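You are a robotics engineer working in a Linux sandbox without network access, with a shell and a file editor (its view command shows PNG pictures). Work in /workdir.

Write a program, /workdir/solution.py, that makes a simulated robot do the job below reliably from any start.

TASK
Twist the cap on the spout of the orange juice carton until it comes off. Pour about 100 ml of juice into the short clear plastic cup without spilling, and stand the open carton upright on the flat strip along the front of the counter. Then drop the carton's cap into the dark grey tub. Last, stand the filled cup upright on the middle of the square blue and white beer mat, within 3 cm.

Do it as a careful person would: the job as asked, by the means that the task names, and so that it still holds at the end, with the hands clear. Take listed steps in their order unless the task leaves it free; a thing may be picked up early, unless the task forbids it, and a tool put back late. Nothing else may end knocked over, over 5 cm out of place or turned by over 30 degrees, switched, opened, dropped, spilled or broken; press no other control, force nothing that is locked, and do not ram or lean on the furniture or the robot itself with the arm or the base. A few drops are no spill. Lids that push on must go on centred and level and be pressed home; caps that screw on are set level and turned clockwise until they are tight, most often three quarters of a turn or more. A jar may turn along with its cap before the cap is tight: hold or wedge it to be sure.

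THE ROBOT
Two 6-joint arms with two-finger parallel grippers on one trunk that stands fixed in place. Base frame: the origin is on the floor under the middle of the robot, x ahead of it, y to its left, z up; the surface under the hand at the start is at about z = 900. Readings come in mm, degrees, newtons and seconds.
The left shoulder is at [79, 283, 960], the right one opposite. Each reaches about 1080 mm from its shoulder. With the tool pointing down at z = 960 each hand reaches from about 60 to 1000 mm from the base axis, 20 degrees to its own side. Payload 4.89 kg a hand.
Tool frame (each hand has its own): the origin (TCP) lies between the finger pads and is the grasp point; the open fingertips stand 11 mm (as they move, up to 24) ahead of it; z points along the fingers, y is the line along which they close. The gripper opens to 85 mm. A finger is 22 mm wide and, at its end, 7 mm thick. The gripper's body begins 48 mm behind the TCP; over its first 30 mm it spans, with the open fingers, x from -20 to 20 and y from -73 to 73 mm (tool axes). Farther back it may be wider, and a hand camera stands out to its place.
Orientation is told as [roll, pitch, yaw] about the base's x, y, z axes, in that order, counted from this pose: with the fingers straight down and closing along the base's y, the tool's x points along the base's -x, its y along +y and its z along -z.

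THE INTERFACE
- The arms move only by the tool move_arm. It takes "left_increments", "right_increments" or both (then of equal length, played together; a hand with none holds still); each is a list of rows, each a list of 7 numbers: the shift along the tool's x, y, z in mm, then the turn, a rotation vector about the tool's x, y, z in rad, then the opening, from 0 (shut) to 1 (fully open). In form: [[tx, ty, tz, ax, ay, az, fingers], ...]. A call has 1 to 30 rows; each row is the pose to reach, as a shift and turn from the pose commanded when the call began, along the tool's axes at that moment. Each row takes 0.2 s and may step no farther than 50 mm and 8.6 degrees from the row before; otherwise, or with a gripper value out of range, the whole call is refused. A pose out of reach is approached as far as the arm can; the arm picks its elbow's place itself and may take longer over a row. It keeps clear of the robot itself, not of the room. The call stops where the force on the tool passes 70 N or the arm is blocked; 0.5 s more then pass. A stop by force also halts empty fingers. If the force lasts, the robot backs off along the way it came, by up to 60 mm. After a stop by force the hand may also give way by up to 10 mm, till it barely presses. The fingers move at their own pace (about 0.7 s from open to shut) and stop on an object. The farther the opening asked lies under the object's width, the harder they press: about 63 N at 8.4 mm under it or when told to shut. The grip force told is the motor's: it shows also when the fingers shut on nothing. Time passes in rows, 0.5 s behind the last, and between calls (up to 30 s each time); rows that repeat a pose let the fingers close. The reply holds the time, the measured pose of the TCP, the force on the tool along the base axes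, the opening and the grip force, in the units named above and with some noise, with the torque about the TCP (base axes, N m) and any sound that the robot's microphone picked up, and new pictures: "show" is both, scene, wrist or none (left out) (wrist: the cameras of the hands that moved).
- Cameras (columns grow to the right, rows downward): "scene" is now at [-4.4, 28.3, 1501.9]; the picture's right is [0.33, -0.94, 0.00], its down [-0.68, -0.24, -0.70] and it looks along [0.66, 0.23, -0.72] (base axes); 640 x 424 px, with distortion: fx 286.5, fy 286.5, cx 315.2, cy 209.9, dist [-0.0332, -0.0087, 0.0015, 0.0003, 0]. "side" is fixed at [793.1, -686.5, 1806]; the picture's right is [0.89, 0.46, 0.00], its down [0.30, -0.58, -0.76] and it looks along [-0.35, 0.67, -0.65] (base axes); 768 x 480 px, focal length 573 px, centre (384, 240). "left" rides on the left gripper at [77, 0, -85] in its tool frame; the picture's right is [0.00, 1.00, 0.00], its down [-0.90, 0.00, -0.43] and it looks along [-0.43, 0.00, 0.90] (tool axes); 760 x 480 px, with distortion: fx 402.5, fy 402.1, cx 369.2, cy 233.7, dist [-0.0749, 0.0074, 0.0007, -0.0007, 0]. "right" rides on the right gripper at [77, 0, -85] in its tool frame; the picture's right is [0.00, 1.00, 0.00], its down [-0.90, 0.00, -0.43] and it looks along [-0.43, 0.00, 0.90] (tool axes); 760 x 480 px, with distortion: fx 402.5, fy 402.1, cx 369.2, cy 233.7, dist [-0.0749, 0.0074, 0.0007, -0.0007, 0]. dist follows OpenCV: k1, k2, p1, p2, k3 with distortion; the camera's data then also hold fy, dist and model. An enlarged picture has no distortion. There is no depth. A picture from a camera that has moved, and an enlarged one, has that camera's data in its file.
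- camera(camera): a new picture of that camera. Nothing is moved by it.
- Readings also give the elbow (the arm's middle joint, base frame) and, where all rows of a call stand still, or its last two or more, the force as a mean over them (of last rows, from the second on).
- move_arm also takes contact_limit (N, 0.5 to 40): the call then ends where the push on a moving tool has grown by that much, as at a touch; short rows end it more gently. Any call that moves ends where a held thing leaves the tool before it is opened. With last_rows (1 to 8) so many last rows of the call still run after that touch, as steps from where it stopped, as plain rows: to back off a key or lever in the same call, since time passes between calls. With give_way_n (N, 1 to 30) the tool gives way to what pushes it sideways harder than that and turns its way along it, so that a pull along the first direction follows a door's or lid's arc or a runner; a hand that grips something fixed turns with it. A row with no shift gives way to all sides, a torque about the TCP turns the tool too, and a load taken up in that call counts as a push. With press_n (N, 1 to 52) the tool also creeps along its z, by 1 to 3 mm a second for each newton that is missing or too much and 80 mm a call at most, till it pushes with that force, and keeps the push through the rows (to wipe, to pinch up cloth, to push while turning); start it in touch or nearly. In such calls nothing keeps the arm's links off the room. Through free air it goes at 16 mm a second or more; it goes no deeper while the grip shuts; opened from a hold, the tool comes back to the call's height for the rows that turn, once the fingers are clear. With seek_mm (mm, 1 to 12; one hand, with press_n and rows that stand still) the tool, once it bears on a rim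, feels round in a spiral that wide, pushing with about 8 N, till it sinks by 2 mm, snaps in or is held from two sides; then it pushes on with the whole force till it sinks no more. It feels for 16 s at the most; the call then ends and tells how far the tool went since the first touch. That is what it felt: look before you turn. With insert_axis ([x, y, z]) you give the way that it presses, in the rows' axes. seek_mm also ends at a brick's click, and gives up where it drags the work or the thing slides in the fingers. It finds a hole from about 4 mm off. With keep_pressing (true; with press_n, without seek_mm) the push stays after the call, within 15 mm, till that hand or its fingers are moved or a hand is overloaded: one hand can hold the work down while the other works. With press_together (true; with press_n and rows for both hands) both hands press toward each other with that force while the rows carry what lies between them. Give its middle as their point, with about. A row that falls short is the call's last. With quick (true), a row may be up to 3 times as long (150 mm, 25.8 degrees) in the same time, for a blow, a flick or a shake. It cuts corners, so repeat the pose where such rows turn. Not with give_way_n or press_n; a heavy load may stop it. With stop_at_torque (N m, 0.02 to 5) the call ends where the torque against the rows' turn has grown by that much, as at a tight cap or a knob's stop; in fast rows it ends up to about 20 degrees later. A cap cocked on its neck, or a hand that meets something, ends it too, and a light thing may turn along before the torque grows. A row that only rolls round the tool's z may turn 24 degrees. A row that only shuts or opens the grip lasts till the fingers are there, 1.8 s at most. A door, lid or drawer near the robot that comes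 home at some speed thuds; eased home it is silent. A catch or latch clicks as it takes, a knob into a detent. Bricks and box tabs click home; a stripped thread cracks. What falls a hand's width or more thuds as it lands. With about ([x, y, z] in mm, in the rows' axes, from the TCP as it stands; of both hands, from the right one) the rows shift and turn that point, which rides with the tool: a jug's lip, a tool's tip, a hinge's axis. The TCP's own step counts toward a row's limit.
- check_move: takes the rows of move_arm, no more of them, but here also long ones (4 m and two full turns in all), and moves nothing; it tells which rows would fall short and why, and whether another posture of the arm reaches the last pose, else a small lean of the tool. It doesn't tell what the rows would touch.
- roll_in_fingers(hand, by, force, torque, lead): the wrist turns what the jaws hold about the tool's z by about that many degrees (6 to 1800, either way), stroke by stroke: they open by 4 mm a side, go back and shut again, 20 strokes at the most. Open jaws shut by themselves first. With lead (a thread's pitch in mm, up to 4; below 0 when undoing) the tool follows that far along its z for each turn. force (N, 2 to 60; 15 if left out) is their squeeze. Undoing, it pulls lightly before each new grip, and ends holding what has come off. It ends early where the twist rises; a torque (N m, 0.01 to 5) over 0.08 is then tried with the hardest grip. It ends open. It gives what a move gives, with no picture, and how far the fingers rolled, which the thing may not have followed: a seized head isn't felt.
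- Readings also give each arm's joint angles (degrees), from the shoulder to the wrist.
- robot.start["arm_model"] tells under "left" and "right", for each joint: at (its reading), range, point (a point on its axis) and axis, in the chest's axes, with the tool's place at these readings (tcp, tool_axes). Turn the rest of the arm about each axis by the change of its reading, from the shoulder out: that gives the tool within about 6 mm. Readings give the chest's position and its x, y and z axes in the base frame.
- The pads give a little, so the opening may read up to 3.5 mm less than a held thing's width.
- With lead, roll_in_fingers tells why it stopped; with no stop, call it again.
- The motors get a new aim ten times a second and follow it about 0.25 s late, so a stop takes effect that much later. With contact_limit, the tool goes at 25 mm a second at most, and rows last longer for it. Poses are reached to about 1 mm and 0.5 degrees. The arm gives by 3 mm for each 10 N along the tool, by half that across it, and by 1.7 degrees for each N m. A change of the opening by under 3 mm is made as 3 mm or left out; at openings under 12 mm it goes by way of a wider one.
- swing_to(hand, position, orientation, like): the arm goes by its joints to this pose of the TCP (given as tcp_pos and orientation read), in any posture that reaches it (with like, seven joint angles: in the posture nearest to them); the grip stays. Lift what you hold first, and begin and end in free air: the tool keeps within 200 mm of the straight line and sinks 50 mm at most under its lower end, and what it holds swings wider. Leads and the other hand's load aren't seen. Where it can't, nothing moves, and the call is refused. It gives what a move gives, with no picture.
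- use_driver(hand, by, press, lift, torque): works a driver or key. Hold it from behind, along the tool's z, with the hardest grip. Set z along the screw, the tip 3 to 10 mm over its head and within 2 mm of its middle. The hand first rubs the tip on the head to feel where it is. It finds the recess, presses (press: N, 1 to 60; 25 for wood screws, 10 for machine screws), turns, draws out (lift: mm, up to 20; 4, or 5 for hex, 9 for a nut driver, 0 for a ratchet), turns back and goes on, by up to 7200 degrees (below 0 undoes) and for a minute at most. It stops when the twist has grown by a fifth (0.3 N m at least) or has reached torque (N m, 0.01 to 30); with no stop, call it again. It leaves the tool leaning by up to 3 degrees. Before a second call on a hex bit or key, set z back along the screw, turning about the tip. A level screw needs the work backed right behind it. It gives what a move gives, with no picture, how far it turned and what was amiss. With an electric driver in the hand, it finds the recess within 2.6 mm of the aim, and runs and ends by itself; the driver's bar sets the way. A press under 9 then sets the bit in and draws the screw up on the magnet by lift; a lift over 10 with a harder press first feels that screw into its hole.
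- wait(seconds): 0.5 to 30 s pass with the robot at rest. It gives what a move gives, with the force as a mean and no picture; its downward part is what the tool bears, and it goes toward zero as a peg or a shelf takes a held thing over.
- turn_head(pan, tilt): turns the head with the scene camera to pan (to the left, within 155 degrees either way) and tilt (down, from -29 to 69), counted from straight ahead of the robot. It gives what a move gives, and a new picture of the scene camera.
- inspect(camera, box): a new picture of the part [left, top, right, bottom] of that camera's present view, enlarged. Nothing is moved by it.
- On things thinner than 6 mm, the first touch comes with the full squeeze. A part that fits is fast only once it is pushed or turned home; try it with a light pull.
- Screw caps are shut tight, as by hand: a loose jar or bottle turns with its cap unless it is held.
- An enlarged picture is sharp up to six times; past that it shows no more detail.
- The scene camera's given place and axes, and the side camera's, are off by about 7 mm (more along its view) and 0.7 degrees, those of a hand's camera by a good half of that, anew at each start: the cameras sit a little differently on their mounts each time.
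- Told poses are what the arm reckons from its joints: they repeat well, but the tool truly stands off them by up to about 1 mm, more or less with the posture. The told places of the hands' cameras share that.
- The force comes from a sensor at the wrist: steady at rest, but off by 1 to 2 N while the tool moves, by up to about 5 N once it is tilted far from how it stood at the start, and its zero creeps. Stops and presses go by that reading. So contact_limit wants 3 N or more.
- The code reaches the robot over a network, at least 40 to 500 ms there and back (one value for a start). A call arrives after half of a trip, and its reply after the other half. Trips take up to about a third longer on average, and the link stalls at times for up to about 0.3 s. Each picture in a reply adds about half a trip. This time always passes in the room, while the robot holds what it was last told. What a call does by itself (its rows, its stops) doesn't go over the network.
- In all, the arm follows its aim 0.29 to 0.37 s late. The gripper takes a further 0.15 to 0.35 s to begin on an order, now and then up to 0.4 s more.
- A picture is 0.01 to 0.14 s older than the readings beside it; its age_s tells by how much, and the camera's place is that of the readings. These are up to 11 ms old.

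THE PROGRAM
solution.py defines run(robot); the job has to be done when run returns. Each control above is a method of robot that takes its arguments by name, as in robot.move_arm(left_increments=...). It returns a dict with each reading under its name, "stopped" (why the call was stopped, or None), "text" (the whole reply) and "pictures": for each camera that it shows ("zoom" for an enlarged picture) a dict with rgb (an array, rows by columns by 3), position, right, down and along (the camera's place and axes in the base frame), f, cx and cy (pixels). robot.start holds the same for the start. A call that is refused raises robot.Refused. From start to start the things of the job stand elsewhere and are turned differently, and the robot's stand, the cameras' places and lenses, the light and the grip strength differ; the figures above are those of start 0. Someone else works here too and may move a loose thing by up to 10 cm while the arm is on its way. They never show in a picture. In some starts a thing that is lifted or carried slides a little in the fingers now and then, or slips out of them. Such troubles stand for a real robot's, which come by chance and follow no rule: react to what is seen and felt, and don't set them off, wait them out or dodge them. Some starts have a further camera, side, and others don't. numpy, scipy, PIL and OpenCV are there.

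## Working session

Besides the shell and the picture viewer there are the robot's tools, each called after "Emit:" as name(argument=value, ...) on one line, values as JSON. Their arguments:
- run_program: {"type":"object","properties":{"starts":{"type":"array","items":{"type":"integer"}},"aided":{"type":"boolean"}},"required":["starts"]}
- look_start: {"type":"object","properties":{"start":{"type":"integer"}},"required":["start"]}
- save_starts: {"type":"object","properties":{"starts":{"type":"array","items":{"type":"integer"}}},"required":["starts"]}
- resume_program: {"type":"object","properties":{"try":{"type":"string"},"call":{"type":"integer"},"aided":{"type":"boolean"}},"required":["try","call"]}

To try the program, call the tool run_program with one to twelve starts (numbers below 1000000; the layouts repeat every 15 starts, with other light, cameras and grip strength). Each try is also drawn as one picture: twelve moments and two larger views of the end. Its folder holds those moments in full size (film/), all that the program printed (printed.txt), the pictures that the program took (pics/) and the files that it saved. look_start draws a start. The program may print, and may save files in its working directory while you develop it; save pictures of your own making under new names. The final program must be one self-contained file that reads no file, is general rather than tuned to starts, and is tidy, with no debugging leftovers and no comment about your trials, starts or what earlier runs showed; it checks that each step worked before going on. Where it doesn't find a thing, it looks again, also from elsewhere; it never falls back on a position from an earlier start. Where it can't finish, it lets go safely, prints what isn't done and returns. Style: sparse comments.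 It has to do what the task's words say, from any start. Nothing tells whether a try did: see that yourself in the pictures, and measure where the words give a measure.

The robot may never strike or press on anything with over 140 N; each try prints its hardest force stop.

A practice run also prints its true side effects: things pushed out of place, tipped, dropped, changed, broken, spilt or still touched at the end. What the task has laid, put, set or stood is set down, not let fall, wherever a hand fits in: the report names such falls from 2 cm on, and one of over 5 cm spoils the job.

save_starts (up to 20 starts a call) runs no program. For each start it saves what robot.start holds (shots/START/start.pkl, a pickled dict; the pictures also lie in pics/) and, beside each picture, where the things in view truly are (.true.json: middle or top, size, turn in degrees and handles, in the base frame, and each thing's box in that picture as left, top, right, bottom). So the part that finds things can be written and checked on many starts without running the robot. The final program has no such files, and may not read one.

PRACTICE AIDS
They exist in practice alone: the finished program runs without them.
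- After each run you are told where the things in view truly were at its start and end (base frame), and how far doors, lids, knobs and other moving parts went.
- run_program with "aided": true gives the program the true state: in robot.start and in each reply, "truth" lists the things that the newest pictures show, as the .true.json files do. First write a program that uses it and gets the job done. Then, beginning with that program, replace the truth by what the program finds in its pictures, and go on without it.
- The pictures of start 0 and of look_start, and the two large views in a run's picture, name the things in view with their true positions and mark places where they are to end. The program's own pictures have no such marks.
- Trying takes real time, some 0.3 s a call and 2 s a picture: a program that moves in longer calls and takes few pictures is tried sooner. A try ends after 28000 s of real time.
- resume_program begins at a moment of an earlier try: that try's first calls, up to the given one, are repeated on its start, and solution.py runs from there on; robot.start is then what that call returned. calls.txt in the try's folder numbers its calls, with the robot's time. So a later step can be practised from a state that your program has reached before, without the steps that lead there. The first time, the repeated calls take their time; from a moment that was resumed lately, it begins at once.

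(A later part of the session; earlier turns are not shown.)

```bash
cd /workdir; cat src/d_job.py
```

```text
# ---------------------------------------------------------------- the job

CARTON_GRIP, CARTON_SQUEEZE, CARTON_RADIUS = 125.0, 9.5, 49.0
CUP_GRIP, CUP_WIDTH, CUP_SQUEEZE, CUP_DIP = 50.0, 75.5, 6.0, 20.0
CAP_GRIP, CAP_SQUEEZE = 17.0, 6.0
CARRY = 12.0


def spill_tilt(weight):
    """The tilt at which a carton of that weight (N) begins to pour."""
    width, length, brim, spout = 67.0, 215.0, 43.5, 14.0
    air = max(width * length - (weight - 0.3) / JUICE_WEIGHT * 1000 / width, 0.0)
    if 2 * air < brim * length:
        return math.degrees(math.atan2(2 * air / brim + 2 * spout, brim))
    return math.degrees(math.atan2(length / 2 + spout, brim - air / length))


def carton_pose(place, yaw, lift=0.0, back=0.0, dip=0.0):
    return over(place, CARTON_GRIP + lift) - back * toward(yaw), side_axes(yaw, dip)


def carton_way_in(place, yaw):
    """The poses from which the carton is looked at, come at and gripped."""
    return [carton_pose(place, yaw, 175, 90, 15), carton_pose(place, yaw, 0, 80), carton_pose(place, yaw)]


def cup_pose(place, yaw, lift=0.0, back=0.0):
    return over(place, CUP_GRIP + lift) - back * toward(yaw), side_axes(yaw, CUP_DIP)


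def cup_way_in(place, yaw):
    """The poses from which the cup is looked at, come at and gripped."""
    return [cup_pose(place, yaw, 100, 100), cup_pose(place, yaw, 15, 90), cup_pose(place, yaw)]


def top_pose(arm, place, height, swerve=0.0):
    return over(place, height), down_axes(bearing(place - arm.base) + swerve)


class Job:
    def __init__(self, robot):
        self.robot = robot
        self.readings = dict(robot.start)
        self.pictures = dict(robot.start.get('pictures') or {})
        self.left, self.right = Arm(self, 'left'), Arm(self, 'right')
        self.head, self.scene_shift = None, np.zeros(3)
        self.front = self.carton = self.cap = self.cup = self.tub = self.mat = None
        self.carton_yaw = self.seat = self.tare = self.weight = None
        self.tilt, self.aimed, self.poured = 0.0, False, 0.0
        self.cells = grid(*SEARCH_AREA, 4.0, 0.0)
        self.plain = np.zeros(self.cells.shape[:2], bool)
        self.cluttered = np.zeros(self.cells.shape[:2], bool)
        self.free = np.zeros(self.cells.shape[:2])
        self.margin = 0.0

    def call(self, name, **arguments):
        reply = getattr(self.robot, name)(**arguments)
        if name not in ('camera', 'inspect'):
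            self.readings.update(reply)
            self.pictures = {}
        self.pictures.update(reply.get('pictures') or {})
        if self.left.held == 'cap':
            self.cap = self.left.pose[0]
        return reply

    # ------------------------------------------------------------ looking

    def picture(self, camera):
        if camera not in self.pictures:
            self.call('camera', camera=camera)
        return self.pictures[camera]

    def scene(self):
        self.head = View(self.picture('scene'), self.scene_shift)
        return self.head

    def face(self, point):
        ray = point - self.head.eye
        tilt = math.degrees(math.atan2(-ray[2], math.hypot(*ray[:2])))
        self.call('turn_head', pan=round(float(bearing(ray)), 1), tilt=round(min(tilt, 68.0), 1))
        return self.scene()

    def zoom(self, point, reach):
        """An enlarged scene picture that shows at least that many mm to each side of a point."""
        if not self.head.shows(point, 30):
            self.face(point)
        size = self.head.size
        half = size / 2 * np.clip(2 * reach * self.head.scale(point) / size[1], 1 / 6, 0.9)
        middle = np.clip(self.head.pixel(point), half, size - half)
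        self.call('inspect', camera='scene', box=[int(v) for v in (*(middle - half), *(middle + half))])
        return View(self.pictures['zoom'], self.scene_shift)

    def tie_scene(self, seen, known):
        """Correct the scene camera by a point whose place a hand has found."""
        ray = unit(seen - self.head.eye)
        error = known - seen
        self.scene_shift = self.scene_shift + error - ray * (error @ ray)

    def blinds(self):
        """Balls for what stands between the scene camera and the counter."""
        balls = [self.left.balls, self.right.balls]
        if self.carton is not None:
            balls.append([[*over(self.carton, h), CARTON_RADIUS] for h in np.linspace(25, CARTON_TOP, 7)])
        return np.vstack(balls)

    def look_round(self):
        """Bring the tub, the mat and the map of the bare counter up to date."""
        view, blinds = self.scene(), self.blinds()
        tub, mat = find_tub(view), find_mat(view)
        if tub is not None and not hidden(view.eye, tub, blinds):
            self.tub = tub
        if mat is not None and not hidden(view.eye, mat, blinds):
            self.mat = mat
        depth = self.depth(self.cells)
        seen = view.shows(self.cells, 6) & ~hidden(view.eye, self.cells, blinds) & (depth > 15)
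        solid = (view.sample(view.sat, self.cells) > 0.4) | (view.sample(view.val, self.cells) < 0.3 * view.white)
        self.cluttered[seen] = ndimage.binary_opening(solid & seen, np.ones((7, 7)))[seen]
        self.plain[seen] = plain_ground(view, self.cells)[seen]
        bare = (self.plain | (depth < STRIP_DEPTH)) & (depth > 0) & ~self.cluttered
        specks, _ = ndimage.label(~bare)
        self.free = 4.0 * ndimage.distance_transform_edt(bare | (np.bincount(specks.ravel())[specks] < 12))

    def depth(self, points):
        """How far points lie behind the counter's front edge."""
        return (points - self.front[0]) @ self.front[1]

    def free_round(self, points):
        """The radius of even counter round points."""
        index = (points[..., :2] - self.cells[0, 0, :2]) / 4.0
        return ndimage.map_coordinates(self.free, np.moveaxis(index, -1, 0), order=0)

    def search(self, name, finder):
        """Look for a thing with the head, turning it and clearing the view if need be."""
        found = finder(self.scene())
        for aim in ((500, 50), (500, 350), (500, -300)):
            if found is not None:
                return found
            for arm in (self.left, self.right):
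                if not arm.held:
                    self.rest(arm)
            found = finder(self.face(over(aim, 0)))
            if found is None:
                found = finder(self.zoom(over(aim, 0), 250))
        if found is None:
            raise Trouble(f'the {name} is not to be seen')
        return found

    # ------------------------------------------------------------ planning

    def posts(self, skip=()):
        """What stands on the counter, as upright cylinders."""
        things = {'carton': (self.carton, SPOUT_TOP + 5, CARTON_RADIUS), 'cup': (self.cup, CUP_HEIGHT, CUP_RIM),
                  'tub': (self.tub, TUB_HEIGHT, TUB_RADIUS + 4)}
        posts = [[*place[:2], height, radius] for name, (place, height, radius) in things.items()
                 if place is not None and name not in skip]
        others = self.cells[::5, ::5][self.cluttered[::5, ::5]]
        for place, _, _ in things.values():
            if place is not None:
                others = others[apart(others, place + 25 * toward(bearing(place - self.head.eye))) > 110]
        return np.array([MAST, *posts, *([x, y, 50, 15] for x, y, _ in others)])

    def gaps(self, arm, poses, posts, posture=None, alone=False):
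        """The gap that an arm keeps at each of many poses; below 0 where it cannot go."""
        balls, within = arm.model(poses, posture)
        gaps = np.full(within.shape, -100.0)
        gaps[within] = room(balls[within], posts)
        if not alone:
            gaps[within] = np.minimum(gaps[within], arms_gap(balls[within], arm.other.balls) - self.margin)
        return gaps

    def best_yaw(self, arm, place, poses_at, posts, yaws=None, alone=False):
        """The heading from which an arm best comes at a place from the side, and its cost."""
        direct = bearing(place - arm.base)
        cost, yaw = min(
            (abs(swerve) + 15 * danger(self.gaps(arm, trace(poses_at(place, direct + swerve)), posts, SIDE, alone).min()),
             direct + swerve) for swerve in (np.arange(-60, 61, 10.0) if yaws is None else wrap(yaws - direct)))
        return yaw, cost

    def access_cost(self, arm, poses, posts):
        """What it costs to take each of some poses, at many places."""
        return 15 * danger(np.min([self.gaps(arm, pose, posts) for pose in poses], 0))

    # ------------------------------------------------------------ moving

    def travel(self, arm, goal, **options):
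        """Go to a pose by the way that keeps best clear of everything."""
        def raised(pose, height):
            if pose[0][2] >= COUNTER + height:
                return pose
            return over(pose[0], height), pose[1]

        def cost(way):
            return (1 + danger(self.gaps(arm, trace([now, *way]), posts))).sum()

        now, posts = arm.pose, self.posts()
        level = max(now[0][2], goal[0][2]) - COUNTER
        ways = [[goal]]
        for height in {level, max(level, 160), max(level, TRAVEL_HEIGHT)}:
            up, down = raised(now, height), raised(goal, height)
            middle, axes = between(up, down, [0.5])[0]
            ways += [[down, goal], [up, down, goal]]
            for bulge in ([140, 0, 0], [0, 140 * arm.outward, 0]):
                ways += [[(middle + bulge, axes), down, goal], [up, (middle + bulge, axes), down, goal]]
        for way in sorted(ways, key=cost)[:6]:
            if arm.reaches(way):
                return arm.go(*way, **options)
        self.margin += 10
        raise Trouble(f'the {arm.hand} arm finds no way')

    def back_off(self, arm):
        """Open an empty hand and draw it out of what it may be round."""
        tcp = arm.pose[0]
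        near = room(np.array([[*tcp, 0]]), self.posts()) < 25
        if arm.posture == DOWN:
            if near or tcp[2] < COUNTER + 60:
                arm.release(max(45.0, arm.opening * FULL_GAP + 15))
                arm.shift(70 * UP, speed=100)
        elif near or arm.opening < 1:
            arm.release()
            arm.shift(-80 * toward(arm.heading) + 10 * UP, speed=70)

    def rest(self, arm, posture=None):
        """Take a hand up and to its own side, into that posture."""
        def pose(kind):
            if kind == DOWN:
                return over(arm.base + [420, 30 * arm.outward, 0], TRAVEL_HEIGHT + 40), down_axes(0)
            return over(arm.base + [530, 40 * arm.outward, 0], TRAVEL_HEIGHT + 20), side_axes(10 * arm.outward, 10)

        if not arm.held:
            self.back_off(arm)
        if np.linalg.norm(arm.pose[0] - pose(arm.posture)[0]) > 30:
            self.travel(arm, pose(arm.posture))
        if posture and posture != arm.posture:
            arm.swing(pose(posture), posture)
            arm.opening = 1.0

    # ------------------------------------------------------------ the carton

    def sight_carton(self):
        """Take the standing carton's exact place from the right hand's camera."""
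        near = find_carton(self.right.view(), around(self.carton, 120))
        if near is None or apart(near[0], self.carton) > 35 or abs(wrap(near[1] - self.carton_yaw, 90)) > 12:
            raise Trouble('the carton does not stand where it was')
        self.carton, self.carton_yaw = near

    def turn_carton(self, yaw):
        """Turn the carton by its top, so that a side faces that heading."""
        arm = self.right
        self.rest(arm, DOWN)
        direct = bearing(self.carton - arm.base)
        first = direct + wrap(self.carton_yaw - direct, 90)
        self.travel(arm, (over(self.carton, CARTON_TOP + 70), down_axes(first)), show='wrist')
        self.sight_carton()
        first += wrap(self.carton_yaw - first, 90)
        hold = over(self.carton, CARTON_TOP - 18)
        arm.go((hold + 45 * UP, down_axes(first)), speed=80)
        if arm.go((hold, down_axes(first)), touch=4) and arm.pose[0][2] > hold[2] + 5:
            raise Trouble("the fingers met the carton's top")
        arm.fingers(2 * CARTON_HALF - 5)
        arm.go((hold, down_axes(first + wrap(yaw - first, 90))), spin=20)
        arm.release()
        self.rest(arm, SIDE)

    def take_carton(self):
        arm = self.right
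        arm.check_hold()
        if arm.held:
            return
        self.back_off(arm)
        if arm.posture != SIDE:
            self.rest(arm, SIDE)
        for last in (False, True):
            self.carton, self.carton_yaw = self.search('standing carton', find_carton)
            posts = self.posts(['carton'])
            yaw, cost = self.best_yaw(arm, self.carton, carton_way_in, posts, self.carton_yaw + np.arange(4) * 90.0)
            easiest, least = self.best_yaw(arm, self.carton, carton_way_in, posts)
            if last or cost < least + 500:
                break
            self.turn_carton(easiest)
        seen = self.carton - self.scene_shift
        self.travel(arm, carton_way_in(self.carton, yaw)[0], show='wrist')
        self.sight_carton()
        _, before, hold = carton_way_in(self.carton, yaw + wrap(self.carton_yaw - yaw, 90))
        arm.go(before, speed=150, show='scene')
        again = find_carton(self.scene(), around(self.carton, 200))
        if again:
            if apart(again[0] - self.scene_shift, seen) > 6:
                raise Trouble('the carton has been moved')
            self.tie_scene(again[0], self.carton)
        if arm.go(hold, touch=4) and apart(arm.pose[0], self.carton) > 4:
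            arm.go(before, speed=80)
            raise Trouble('the hand met something before the carton')
        self.close_on_carton()

    def close_on_carton(self):
        arm = self.right
        arm.fingers(2 * CARTON_HALF + 2)
        self.tare = arm.load()
        arm.grip('carton', 2 * CARTON_HALF, CARTON_SQUEEZE)
        self.seat = Seat(arm.view(), *arm.pose)
        self.carton = arm.pose[0]

    def carton_slid(self):
        """How far the spout has moved in the hand since the carton was gripped."""
        tcp, axes = self.right.pose
        self.seat.update(self.right.view(), tcp, axes)
        self.carton = tcp + axes @ self.seat.place([0, 0, 0])
        spout = [SPOUT_TOP - CARTON_GRIP, 0, 0]
        return float(np.linalg.norm(self.seat.place(spout) - spout))

    def upright(self, place, yaw, lift=CARRY):
        """The hand's pose that holds the carton, as it sits in the fingers, upright over a place."""
        axes = side_axes(yaw, np.clip(self.seat.state[2], -8, 25))
        foot = self.seat.place([[-CARTON_GRIP, 0, CARTON_HALF], [-CARTON_GRIP, 0, -CARTON_HALF]]) @ axes.T
        return over(place - foot.mean(0), lift - foot[:, 2].min()), axes

    def lower_carton(self):
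        """Stand the held carton upright where it is, and ease the grip."""
        arm = self.right
        self.carton_yaw = arm.heading
        if not arm.go(self.upright(self.carton, arm.heading, -20), speed=10, touch=6):
            raise Trouble('the carton did not meet the counter')
< truncated lines 325-477 >
...o be found')

    def twist_cap(self):
        """Twist the cap off the held carton; tells whether there was one on it."""
        arm = self.left
        self.back_off(arm)
        self.take_carton()
        if arm.posture != DOWN:
            self.rest(arm, DOWN)
        spout, axes = top_pose(arm, self.carton, CAP_MIDDLE)
        arm.opening = 50 / FULL_GAP
        self.travel(arm, (spout + 90 * UP, axes))
        arm.go((spout + 45 * UP, axes), speed=100, show='wrist')
        caps = [c for c in find_caps(arm.view(), CAP_MIDDLE) if apart(c, spout) < 35]
        if not caps:
            return False
        arm.go((caps[0] + 35 * UP, axes), speed=60)
        arm.go((caps[0] + CAP_GRIP * UP, axes), touch=5)
        if arm.pose[0][2] > caps[0][2] + CAP_GRIP + 4:
            raise Trouble('the fingers did not get round the cap')
        for _ in range(3):
            self.call('roll_in_fingers', hand=arm.hand, by=-900, force=30, torque=2.0, lead=-3)
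            if arm.read('gripper_force') > 5:
                break
        if arm.read('gripper_force') < 5 or abs(arm.read('finger_gap') - 2 * CAP_RADIUS) > 5:
            raise Trouble('the cap has not come off')
        arm.opening = (2 * CAP_RADIUS - CAP_SQUEEZE) / FULL_GAP
        self.cap = caps[0]
        if arm.shift(15 * UP, touch=8) and arm.read('gripper_force') > 5:
            raise Trouble('the cap still holds on its thread')
        arm.held = 'cap'
        arm.shift(15 * UP, speed=60)
        return True

    def park_cap(self):
        """Hold the cap low over bare counter, out of the way of the pouring and of the view."""
        arm = self.left
        places = self.cells[::4, ::4].reshape(-1, 3)
        cost = (3 * np.maximum(260 - (places - self.cup)[:, 1], 0) + 0.5 * abs(apart(places, arm.base) - 400)
                + 4 * np.maximum(80 - self.free_round(places), 0) + 2 * np.maximum(150 - self.depth(places), 0)
                + 0.3 * apart(places, arm.pose[0]) + 15 * danger(self.gaps(arm, top_pose(arm, places, 45), self.posts())))
        for place, _ in peaks(-cost, places, 15, -2000):
            pose = top_pose(arm, place, 45)
            if not hidden(self.head.eye, circle(self.cup, 60), arm.model(pose)[0]).any():
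                self.travel(arm, top_pose(arm, place, 110))
                arm.go(pose, touch=5)
                return
        self.rest(arm)

    def cap_in_tub(self):
        """Look down into the tub for the cap."""
        tcp, axes = top_pose(self.left, self.tub, TUB_HEIGHT + 70)
        self.travel(self.left, (tcp - 55 * axes[:, 0], axes), show='wrist')
        view = self.left.view()
        tub = find_tub(view, around(self.tub, 150))
        if tub is None:
            raise Trouble('the tub is not where it was')
        self.tub = tub
        floor = grid(*around(tub, TUB_RADIUS), 1.0, CAP_HEIGHT)
        return (view.sample(view.warm(37, 62), floor) * (apart(floor, tub) < TUB_RADIUS)).sum() > 150

    # ------------------------------------------------------------ pouring

    def pour_pose(self, yaw, tilt):
        """The hand's pose with the lip over the cup, as low as the carton clears the cup and the counter."""
        axes = turn(toward(yaw), -tilt) @ side_axes(yaw)
        lip = self.seat.place([SPOUT_TOP - CARTON_GRIP, -SPOUT_RADIUS, 0])
        underside = self.seat.place([[h - CARTON_GRIP, -CARTON_HALF, z] for h in np.linspace(0, CARTON_TOP, 60)
                                     for z in (-CARTON_HALF, 0, CARTON_HALF)])
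        aim = over(self.cup, 0) + toward(yaw - 90) * np.interp(tilt, [0, 35], [115, 10])
        underside = aim + (underside - lip) @ axes.T
        floor = COUNTER + CARRY + CUP_HEIGHT * ramp(apart(underside, self.cup), CUP_RIM + 25, CUP_RIM + 8)
        return aim + (floor - underside[:, 2]).max() * UP - axes @ lip, axes

    def tilt_carton(self, yaw, tilt, spin=18.0):
        count = math.ceil(abs(tilt - self.tilt) / (spin * ROW_TIME) + 1e-6)
        poses = [self.pour_pose(yaw, t) for t in np.linspace(self.tilt, tilt, count + 1)]
        self.right.go(*poses[1:], show='wrist', start=poses[0] if count == 1 and self.aimed else None)
        self.tilt = tilt
        before = self.seat.state
        slid = self.carton_slid()
        self.aimed = np.abs(self.seat.state - before).max() < 1.5
        if self.aimed:
            self.seat.state = before
        return slid

    def watch_cup(self):
        """The depth of the juice in the cup, which has to stand where it stood."""
        view = self.zoom(over(self.cup, 55), 60)
        found = find_cups(view, self.cup, 12, least=0.18)
        if not found or apart(found[0][0], self.cup) > 8:
            raise Trouble('the cup has been moved')
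        depth = juice_depth(view, self.cup)
        self.poured = juice_ml(depth)
        return depth

    def dose(self, yaw):
        """Keep a thin stream running, by the rise of the juice, till enough is in the cup or on its way."""
        def head(flow):
            return (max(flow, 0.0) / 2.1) ** 0.6

        self.watch_cup()
        past = [(self.readings['clock'], self.poured)]
        step = 1.2
        while self.tilt < 115:
            if self.tilt_carton(yaw, self.tilt + step) > 45:
                raise Trouble('the carton has slid in the fingers')
            wet = self.watch_cup() > -20
            clock = self.readings['clock']
            cycle = clock - past[-1][0]
            then, before = next((p for p in reversed(past) if clock - p[0] > 1.8), past[0])
            flow = max(self.poured - before, 0.0) / (clock - then)
            past.append((clock, self.poured))
            if self.poured + flow * (0.9 + cycle) >= WANTED_ML:
                return
            wanted = np.clip((WANTED_ML - self.poured) / 6, 2.0, 5.0)
            step = 0.04 * flow * cycle + 0.6 * (head(wanted) - head(flow)) if wet else 1.2
            step = float(np.clip(step, -0.5, 1.2))
        raise Trouble('no more juice comes')

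    # ------------------------------------------------------------ the steps

    def survey(self):
        for arm in (self.left, self.right):
            arm.calibrate()
        self.scene()
        self.face(over((500, 50), 0))
        self.front = self.search("counter's edge", find_front)
        self.carton, self.carton_yaw = self.search('standing carton', find_carton)
        self.look_round()
        for arm in (self.left, self.right):
            self.rest(arm, SIDE)
        self.look_round()
        if self.tub is None:
            self.tub = self.search('tub', find_tub)
        if self.mat is None:
            self.mat = self.search('beer mat', find_mat)

    def ready_carton(self):
        arm = self.right
        self.take_carton()
        if self.weight is None:
            arm.shift(CARRY * UP, speed=40)
            weight = arm.load() - self.tare
            arm.check_hold()
            self.weight = weight
        self.look_round()
        self.bench_carton()

    def fetch_cup(self):
        """Bring the cup to an even place in full view, where the right hand can pour into it."""
        arm = self.left
        self.look_round()
        self.take_cup(arm)
        routes = self.cup_routes(arm)
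        places = routes.places
        span = apart(places, self.right.base)
        blind = hidden(self.head.eye, over(places, 40), self.blinds()[len(arm.balls):] + [0, 0, 0, CUP_RIM])
        cost = (np.maximum(span - 780, 0) + 10 * np.maximum(span - 900, 0) + 3 * np.maximum(600 - span, 0)
                + 4 * np.maximum(60 - self.free_round(places), 0) + 5000 * (self.free_round(places) < 38)
                + 2 * np.maximum(190 - apart(places, self.carton), 0)
                + 3 * np.maximum(170 - apart(places, self.mat), 0) + 300 * blind)
        self.carry_cup(arm, routes.best(cost, lambda *at: self.access_cost(arm, cup_way_in(*at), self.posts(['cup']))))
        self.stand_cup(arm)
        self.rest(arm, DOWN)
        found = find_cups(self.zoom(self.cup, 90), self.cup, 35, least=0.3)
        if found:
            self.tie_scene(found[0][0], self.cup)

    def unscrew(self):
        if not self.left.held and not self.twist_cap():
            if self.cap is None:
                raise Trouble('the cap is not to be seen on the carton')
            self.pick_cap()
        self.park_cap()

    def pour(self):
        arm = self.right
        self.take_carton()
        if self.carton_slid() > 12:
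            self.bench_carton()
        cup = next(self.cup_guesses(), None)
        if cup is None:
            raise Trouble('the cup is not to be seen')
        self.cup = cup
        yaw, cost = self.best_yaw(arm, cup, lambda _, a: [self.pour_pose(a, t) for t in (0, 40, 90)],
                                  self.posts(['carton', 'cup']))
        if cost > 4000:
            raise Trouble('there is no room to pour')
        routes, beside = self.carton_routes(), self.pour_pose(yaw, 0)[0]
        way = routes.best(1000 * (apart(routes.places, beside) + abs(routes.yaws - yaw)))
        way[-1] = *beside[:2], yaw
        self.carry_carton(way)
        dry = spill_tilt(self.weight + 0.6 - JUICE_WEIGHT * self.poured)
        self.tilt, self.aimed = 0.0, False
        try:
            self.watch_cup()
            self.tilt_carton(yaw, max(dry - 15, 30))
            self.tilt_carton(yaw, max(dry, 35))
            for _ in range(3):
                if self.poured > WANTED_ML - 6:
                    break
                self.dose(yaw)
                self.tilt_carton(yaw, self.tilt - 6)
                self.call('wait', seconds=1.5)
                self.watch_cup()
        finally:
            if arm.held:
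                self.tilt_carton(yaw, 0.0)
        print(f'Poured about {self.poured:.0f} ml.')

    def put_carton_back(self):
        """Stand the carton on the strip, clear of the cup's way to the mat."""
        arm = self.right
        self.take_carton()
        self.look_round()
        server, poses = self.plan_serving(self.posts(['cup', 'carton']))
        swept = server.model(poses, SIDE)[0].reshape(-1, 4)
        swept = swept[swept[:, 2] - swept[:, 3] < COUNTER + SPOUT_TOP + 20]

        def access(places, yaws):
            spare = (apart(places[:, None], swept) - swept[:, 3]).min(1) - CARTON_RADIUS
            return self.access_cost(arm, carton_way_in(places, yaws), self.posts(['carton'])) + 4 * np.maximum(90 - spare, 0)

        routes = self.carton_routes()
        near = sum(np.maximum(220 - apart(routes.places, thing), 0) for thing in (self.mat, self.tub))
        self.carry_carton(routes.best(self.strip_cost(routes.places, STRIP_DEPTH / 2) + 2 * near, access))
        self.lower_carton()
        self.back_off(arm)
        arm.go(carton_way_in(self.carton, self.carton_yaw)[0], speed=120, show='wrist')
        self.sight_carton()
        if abs(self.depth(self.carton) - STRIP_DEPTH / 2) > STRIP_DEPTH / 2 - CARTON_RADIUS:
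            raise Trouble('the carton does not stand on the strip')
        self.rest(arm)

    def bin_cap(self):
        arm = self.left
        arm.check_hold()
        self.look_round()
        if not arm.held:
            self.back_off(arm)
            if self.cap_in_tub():
                return
            self.pick_cap()
        for height in (70, 35):
            self.travel(arm, top_pose(arm, self.tub, TUB_HEIGHT + height), show='wrist')
            tub = find_tub(arm.view(), around(self.tub, 200), arm.pose[1][:, 0])
            if tub is None:
                self.rest(arm)
                raise Trouble('the tub is not where it was')
            moved, self.tub = apart(tub, self.tub), tub
        if moved > 10:
            raise Trouble('the tub has been moved')
        if arm.shift(-38 * UP, touch=4) and arm.pose[0][2] > COUNTER + TUB_HEIGHT + 12:
            arm.shift(50 * UP)
            raise Trouble("the hand met the tub's rim")
        arm.release(40)
        arm.shift(70 * UP, speed=120)
        if not self.cap_in_tub():
            raise Trouble('the cap is not to be seen in the tub')

    def serve_cup(self):
        for arm in (self.left, self.right):
            if not arm.held:
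                self.rest(arm)
        self.look_round()
        arm = next((a for a in (self.left, self.right) if a.held), None) or self.plan_serving(self.posts(['cup']))[0]
        self.take_cup(arm)
        for _ in range(3):
            self.look_round()
            if apart(self.mat, arm.pose[0]) < 8:
                break
            routes = self.cup_routes(arm)
            way = routes.best(1e4 * np.maximum(apart(routes.places, self.mat), 15),
                              lambda *at: self.access_cost(arm, cup_way_in(*at), self.posts(['cup'])))
            way[-1, :2] = self.mat[:2]
            self.carry_cup(arm, way)
        self.stand_cup(arm)
        self.rest(arm)
        view = self.zoom(over(self.cup, 30), 120)
        mat, cups = find_mat(view, around(self.cup, 220)), find_cups(view, self.cup, 30, least=0.3)
        if mat is None or not cups:
            raise Trouble('the cup is not to be seen on the mat')
        off = apart(mat, cups[0][0])
        self.tie_scene(cups[0][0], self.cup)
        self.mat = mat + self.cup - cups[0][0]
        if off > 18:
            raise Trouble(f'the cup stands {off:.0f} mm off the middle of the mat')
        print(f'The cup stands {off:.0f} mm from the middle of the mat.')

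    def let_go(self, arm):
        """Set down what a hand holds, and take the hand away."""
        arm.check_hold()
        if arm.held in ('carton', 'cup') and self.free_round(arm.pose[0][None])[0] < 40:
            routes = self.carton_routes() if arm.held == 'carton' else self.cup_routes(arm)
            way = routes.best(10 * danger(self.free_round(routes.places) - CARTON_HALF))
            self.carry_carton(way) if arm.held == 'carton' else self.carry_cup(arm, way)
        if arm.held:
            arm.go((over(arm.pose[0], 15), arm.pose[1]), speed=15, touch=4)
            arm.held = None
        self.rest(arm)


def run(robot):
    def attempt(name, step, *arguments):
        for _ in range(6):
            try:
                step(*arguments)
                return True
            except (Trouble, robot.Refused) as trouble:
                print(f'Trying to {name}: {trouble}.')
        return False

    job = Job(robot)
    steps = [('find the things', job.survey), ('take hold of the carton', job.ready_carton),
             ('fetch the cup', job.fetch_cup), ('twist off the cap', job.unscrew), ('pour the juice', job.pour),
             ('stand the carton on the strip', job.put_carton_back), ('drop the cap into the tub', job.bin_cap),
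             ('stand the cup on the mat', job.serve_cup)]
    for index, (name, step) in enumerate(steps):
        if not attempt(name, step):
            for arm in (job.left, job.right):
                attempt(f'free the {arm.hand} hand', job.let_go, arm)
            print('Not done:', '; '.join(name for name, _ in steps[index:]))
            return
    print('Done.')
```

```bash
cd /workdir; sed -n 318,480p src/d_job.py
```

```text
    def lower_carton(self):
        """Stand the held carton upright where it is, and ease the grip."""
        arm = self.right
        self.carton_yaw = arm.heading
        if not arm.go(self.upright(self.carton, arm.heading, -20), speed=10, touch=6):
            raise Trouble('the carton did not meet the counter')
        arm.release(2 * CARTON_HALF + 6)

    def carton_routes(self):
        self.carton_slid()
        return Routes(self, self.right, carton_pose, self.carton, CARTON_RADIUS, SPOUT_TOP)

    def carry_carton(self, way):
        """Carry the carton low over the counter, making up for any slide in the fingers."""
        stops = strides(way)
        for part in (*(stops[i:i + 9] for i in range(0, len(stops) - 1, 8)), stops[-1:]):
            self.right.go(*(self.upright(*stop) for stop in part), speed=100, spin=25, show='wrist')
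            self.carton_slid()

    def strip_cost(self, places, depth):
        """What it costs to stand the carton at places, for one on the strip about that far from the edge."""
        return (0.5 * abs(self.depth(places) - depth) + 5000 * (abs(self.depth(places) - STRIP_DEPTH / 2) > 50)
                + 10 * danger(self.free_round(places) - CARTON_HALF)
                + 10 * danger(apart(places, self.mat) - MAT_HALF - CARTON_RADIUS))

    def bench_carton(self):
        """Stand the carton where both hands reach it and it leaves the way to the cup free, and grip it anew."""
        def access(places, yaws):
            holding, _ = arm.model(carton_pose(places, yaws))
            cost = self.access_cost(arm, carton_way_in(places, yaws), self.posts(['carton'])) / 10
            for height in (SPOUT_TOP + 50, TRAVEL_HEIGHT + 40):
                twisting, within = self.left.model(top_pose(self.left, places, height), DOWN)
                cost += 8 * danger(np.where(within, arms_gap(holding, twisting), 0))
            return cost

        arm, routes = self.right, self.carton_routes()
        aside = routes.places[:, 1] - (self.left.base[1] + arm.base[1]) / 2
        self.carry_carton(routes.best(self.strip_cost(routes.places, 140) + abs(aside + 20) + np.maximum(aside, 0), access))
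        self.lower_carton()
        arm.go(carton_pose(self.carton, self.carton_yaw), speed=50, spin=15)
        self.close_on_carton()

    # ------------------------------------------------------------ the cup

    def cup_guesses(self):
        """Places where the scene camera sees something like the cup, the likeliest first."""
        if self.cup is not None:
            yield from (place for place, _ in find_cups(self.zoom(self.cup, 130), self.cup, 150))
        for row in ((950, 0), (950, 450)), ((550, 0), (550, 400), (550, -400)):
            rough, close = [], []
            for aim in row:
                rough += find_cups(self.zoom(over(aim, CUP_HEIGHT), 190), aim, 260, least=0.22)
            for place, _ in rough:
                if all(apart(place, other) > 60 for other in (self.tub, *(c[0] for c in close))):
                    close += find_cups(self.zoom(place, 80), place, 15, least=0.3)
            yield from (place for place, _ in sorted(close, key=lambda c: -c[1])[:3])

    def take_cup(self, arm):
        arm.check_hold()
        if arm.held:
            return
        self.back_off(arm)
        if arm.posture != SIDE:
            self.rest(arm, SIDE)
        for guess in self.cup_guesses():
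            yaw, cost = self.best_yaw(arm, guess, cup_way_in, self.posts(['cup']))
            if cost > 4000:
                continue
            self.travel(arm, cup_way_in(guess, yaw)[0], show='wrist')
            high = arm.view()
            found = find_cups(high, guess, 50, least=0.3)
            if not found:
                continue
            arm.go(cup_way_in(found[0][0], yaw)[1], speed=120, show='wrist')
            cup = fit_rim([high, arm.view()], found[0][0], 25)
            if cup is None:
                continue
            self.cup, foot = cup, cup[2] - COUNTER - CUP_HEIGHT
            if arm.go(cup_pose(cup, yaw, foot, 60), cup_pose(cup, yaw, foot), touch=4) and apart(arm.pose[0], cup) > 5:
                raise Trouble('the hand met something before the cup')
            arm.grip('cup', CUP_WIDTH, CUP_SQUEEZE)
            return
        raise Trouble('the cup is not to be found')

    def cup_routes(self, arm):
        return Routes(self, arm, cup_pose, arm.pose[0], CUP_RIM, CUP_HEIGHT)

    def carry_cup(self, arm, way):
        stops = strides(way)
        try:
            arm.go(cup_pose(*stops[0], CARRY), speed=40)
            arm.go(*(cup_pose(*stop, CARRY) for stop in stops[1:]), speed=100, spin=25)
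        finally:
            self.cup = over(arm.pose[0], CUP_HEIGHT)

    def stand_cup(self, arm):
        """Set the held cup down, draw back and see that it stands."""
        (tcp, axes), yaw = arm.pose, arm.heading
        arm.go(cup_pose(tcp, yaw, -8), speed=10, touch=3)
        arm.release()
        arm.go((arm.pose[0] - 50 * toward(yaw), axes), cup_pose(tcp, yaw, 25, 80), speed=70, show='wrist')
        found = find_cups(arm.view(), tcp, 30, least=0.25)
        if not found:
            raise Trouble('the cup does not stand where it was set down')
        self.cup = found[0][0]

    def plan_serving(self, posts):
        """The arm that best takes the cup to the mat, and the poses that it passes."""
        options = []
        for arm in (self.left, self.right):
            (take, cost), (put, more) = (self.best_yaw(arm, place, cup_way_in, posts, alone=True)
                                         for place in (self.cup, self.mat))
            poses = trace(cup_way_in(self.cup, take) + cup_way_in(self.mat, put)[::-1])
            tight = 200 * ramp(self.gaps(arm, poses, posts, SIDE, alone=True).min(), 60, 0)
            options.append((cost + more + tight, arm, poses))
        return min(options, key=lambda o: o[0])[1:]

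    # ------------------------------------------------------------ the cap

    def cap_guesses(self):
        """Places where the scene camera sees something like the cap, the nearest to where it fell first."""
        for aim in (self.cap, (450, 350), (450, -250), (850, 350), (850, -250)):
            view = self.zoom(over(aim, 0), 230)
            caps = [c for c in find_caps(view, CAP_HEIGHT / 2)
                    if self.depth(c) > 0 and not hidden(view.eye, c, self.blinds())]
            yield from sorted(caps, key=lambda c: apart(c, self.cap))
        yield over(self.cap, CAP_HEIGHT / 2)

    def pick_cap(self):
        """Pick up the fallen cap."""
        def cost(swerve):
            poses = trace([top_pose(arm, cap, height, swerve) for height in (110, 25)])
            return abs(swerve) - 20 * min(self.gaps(arm, poses, self.posts()).min(), 25)

        arm = self.left
        self.rest(arm, DOWN)
        arm.opening = 55 / FULL_GAP
        for cap in self.cap_guesses():
            swerve = min(range(-90, 91, 30), key=cost)
            if cost(swerve) > 300:
                continue
            axes, sights = top_pose(arm, cap, 0, swerve)[1], []
            for height in (110, 50):
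                self.travel(arm, (over(cap, height), axes), show='wrist')
                view = arm.view()
                caps = [c for c in find_caps(view, CAP_HEIGHT / 2) if apart(c, cap) < height]
                if not caps:
                    break
                cap = caps[0]
                sights.append((view.eye, unit(cap - view.eye)))
            else:
                cap = crossing(*sights, COUNTER + np.arange(-15, 15.0))
                arm.go((over(cap, 45), axes), speed=60)
                if arm.go((cap + (CAP_GRIP - 8) * UP, axes), speed=15, touch=4):
                    arm.shift(4 * UP)
                arm.grip('cap', 2 * CAP_RADIUS, CAP_SQUEEZE)
                arm.shift(25 * UP, speed=60)
                return
        raise Trouble('the cap is not to be found')

    def twist_cap(self):
        """Twist the cap off the held carton; tells whether there was one on it."""
```

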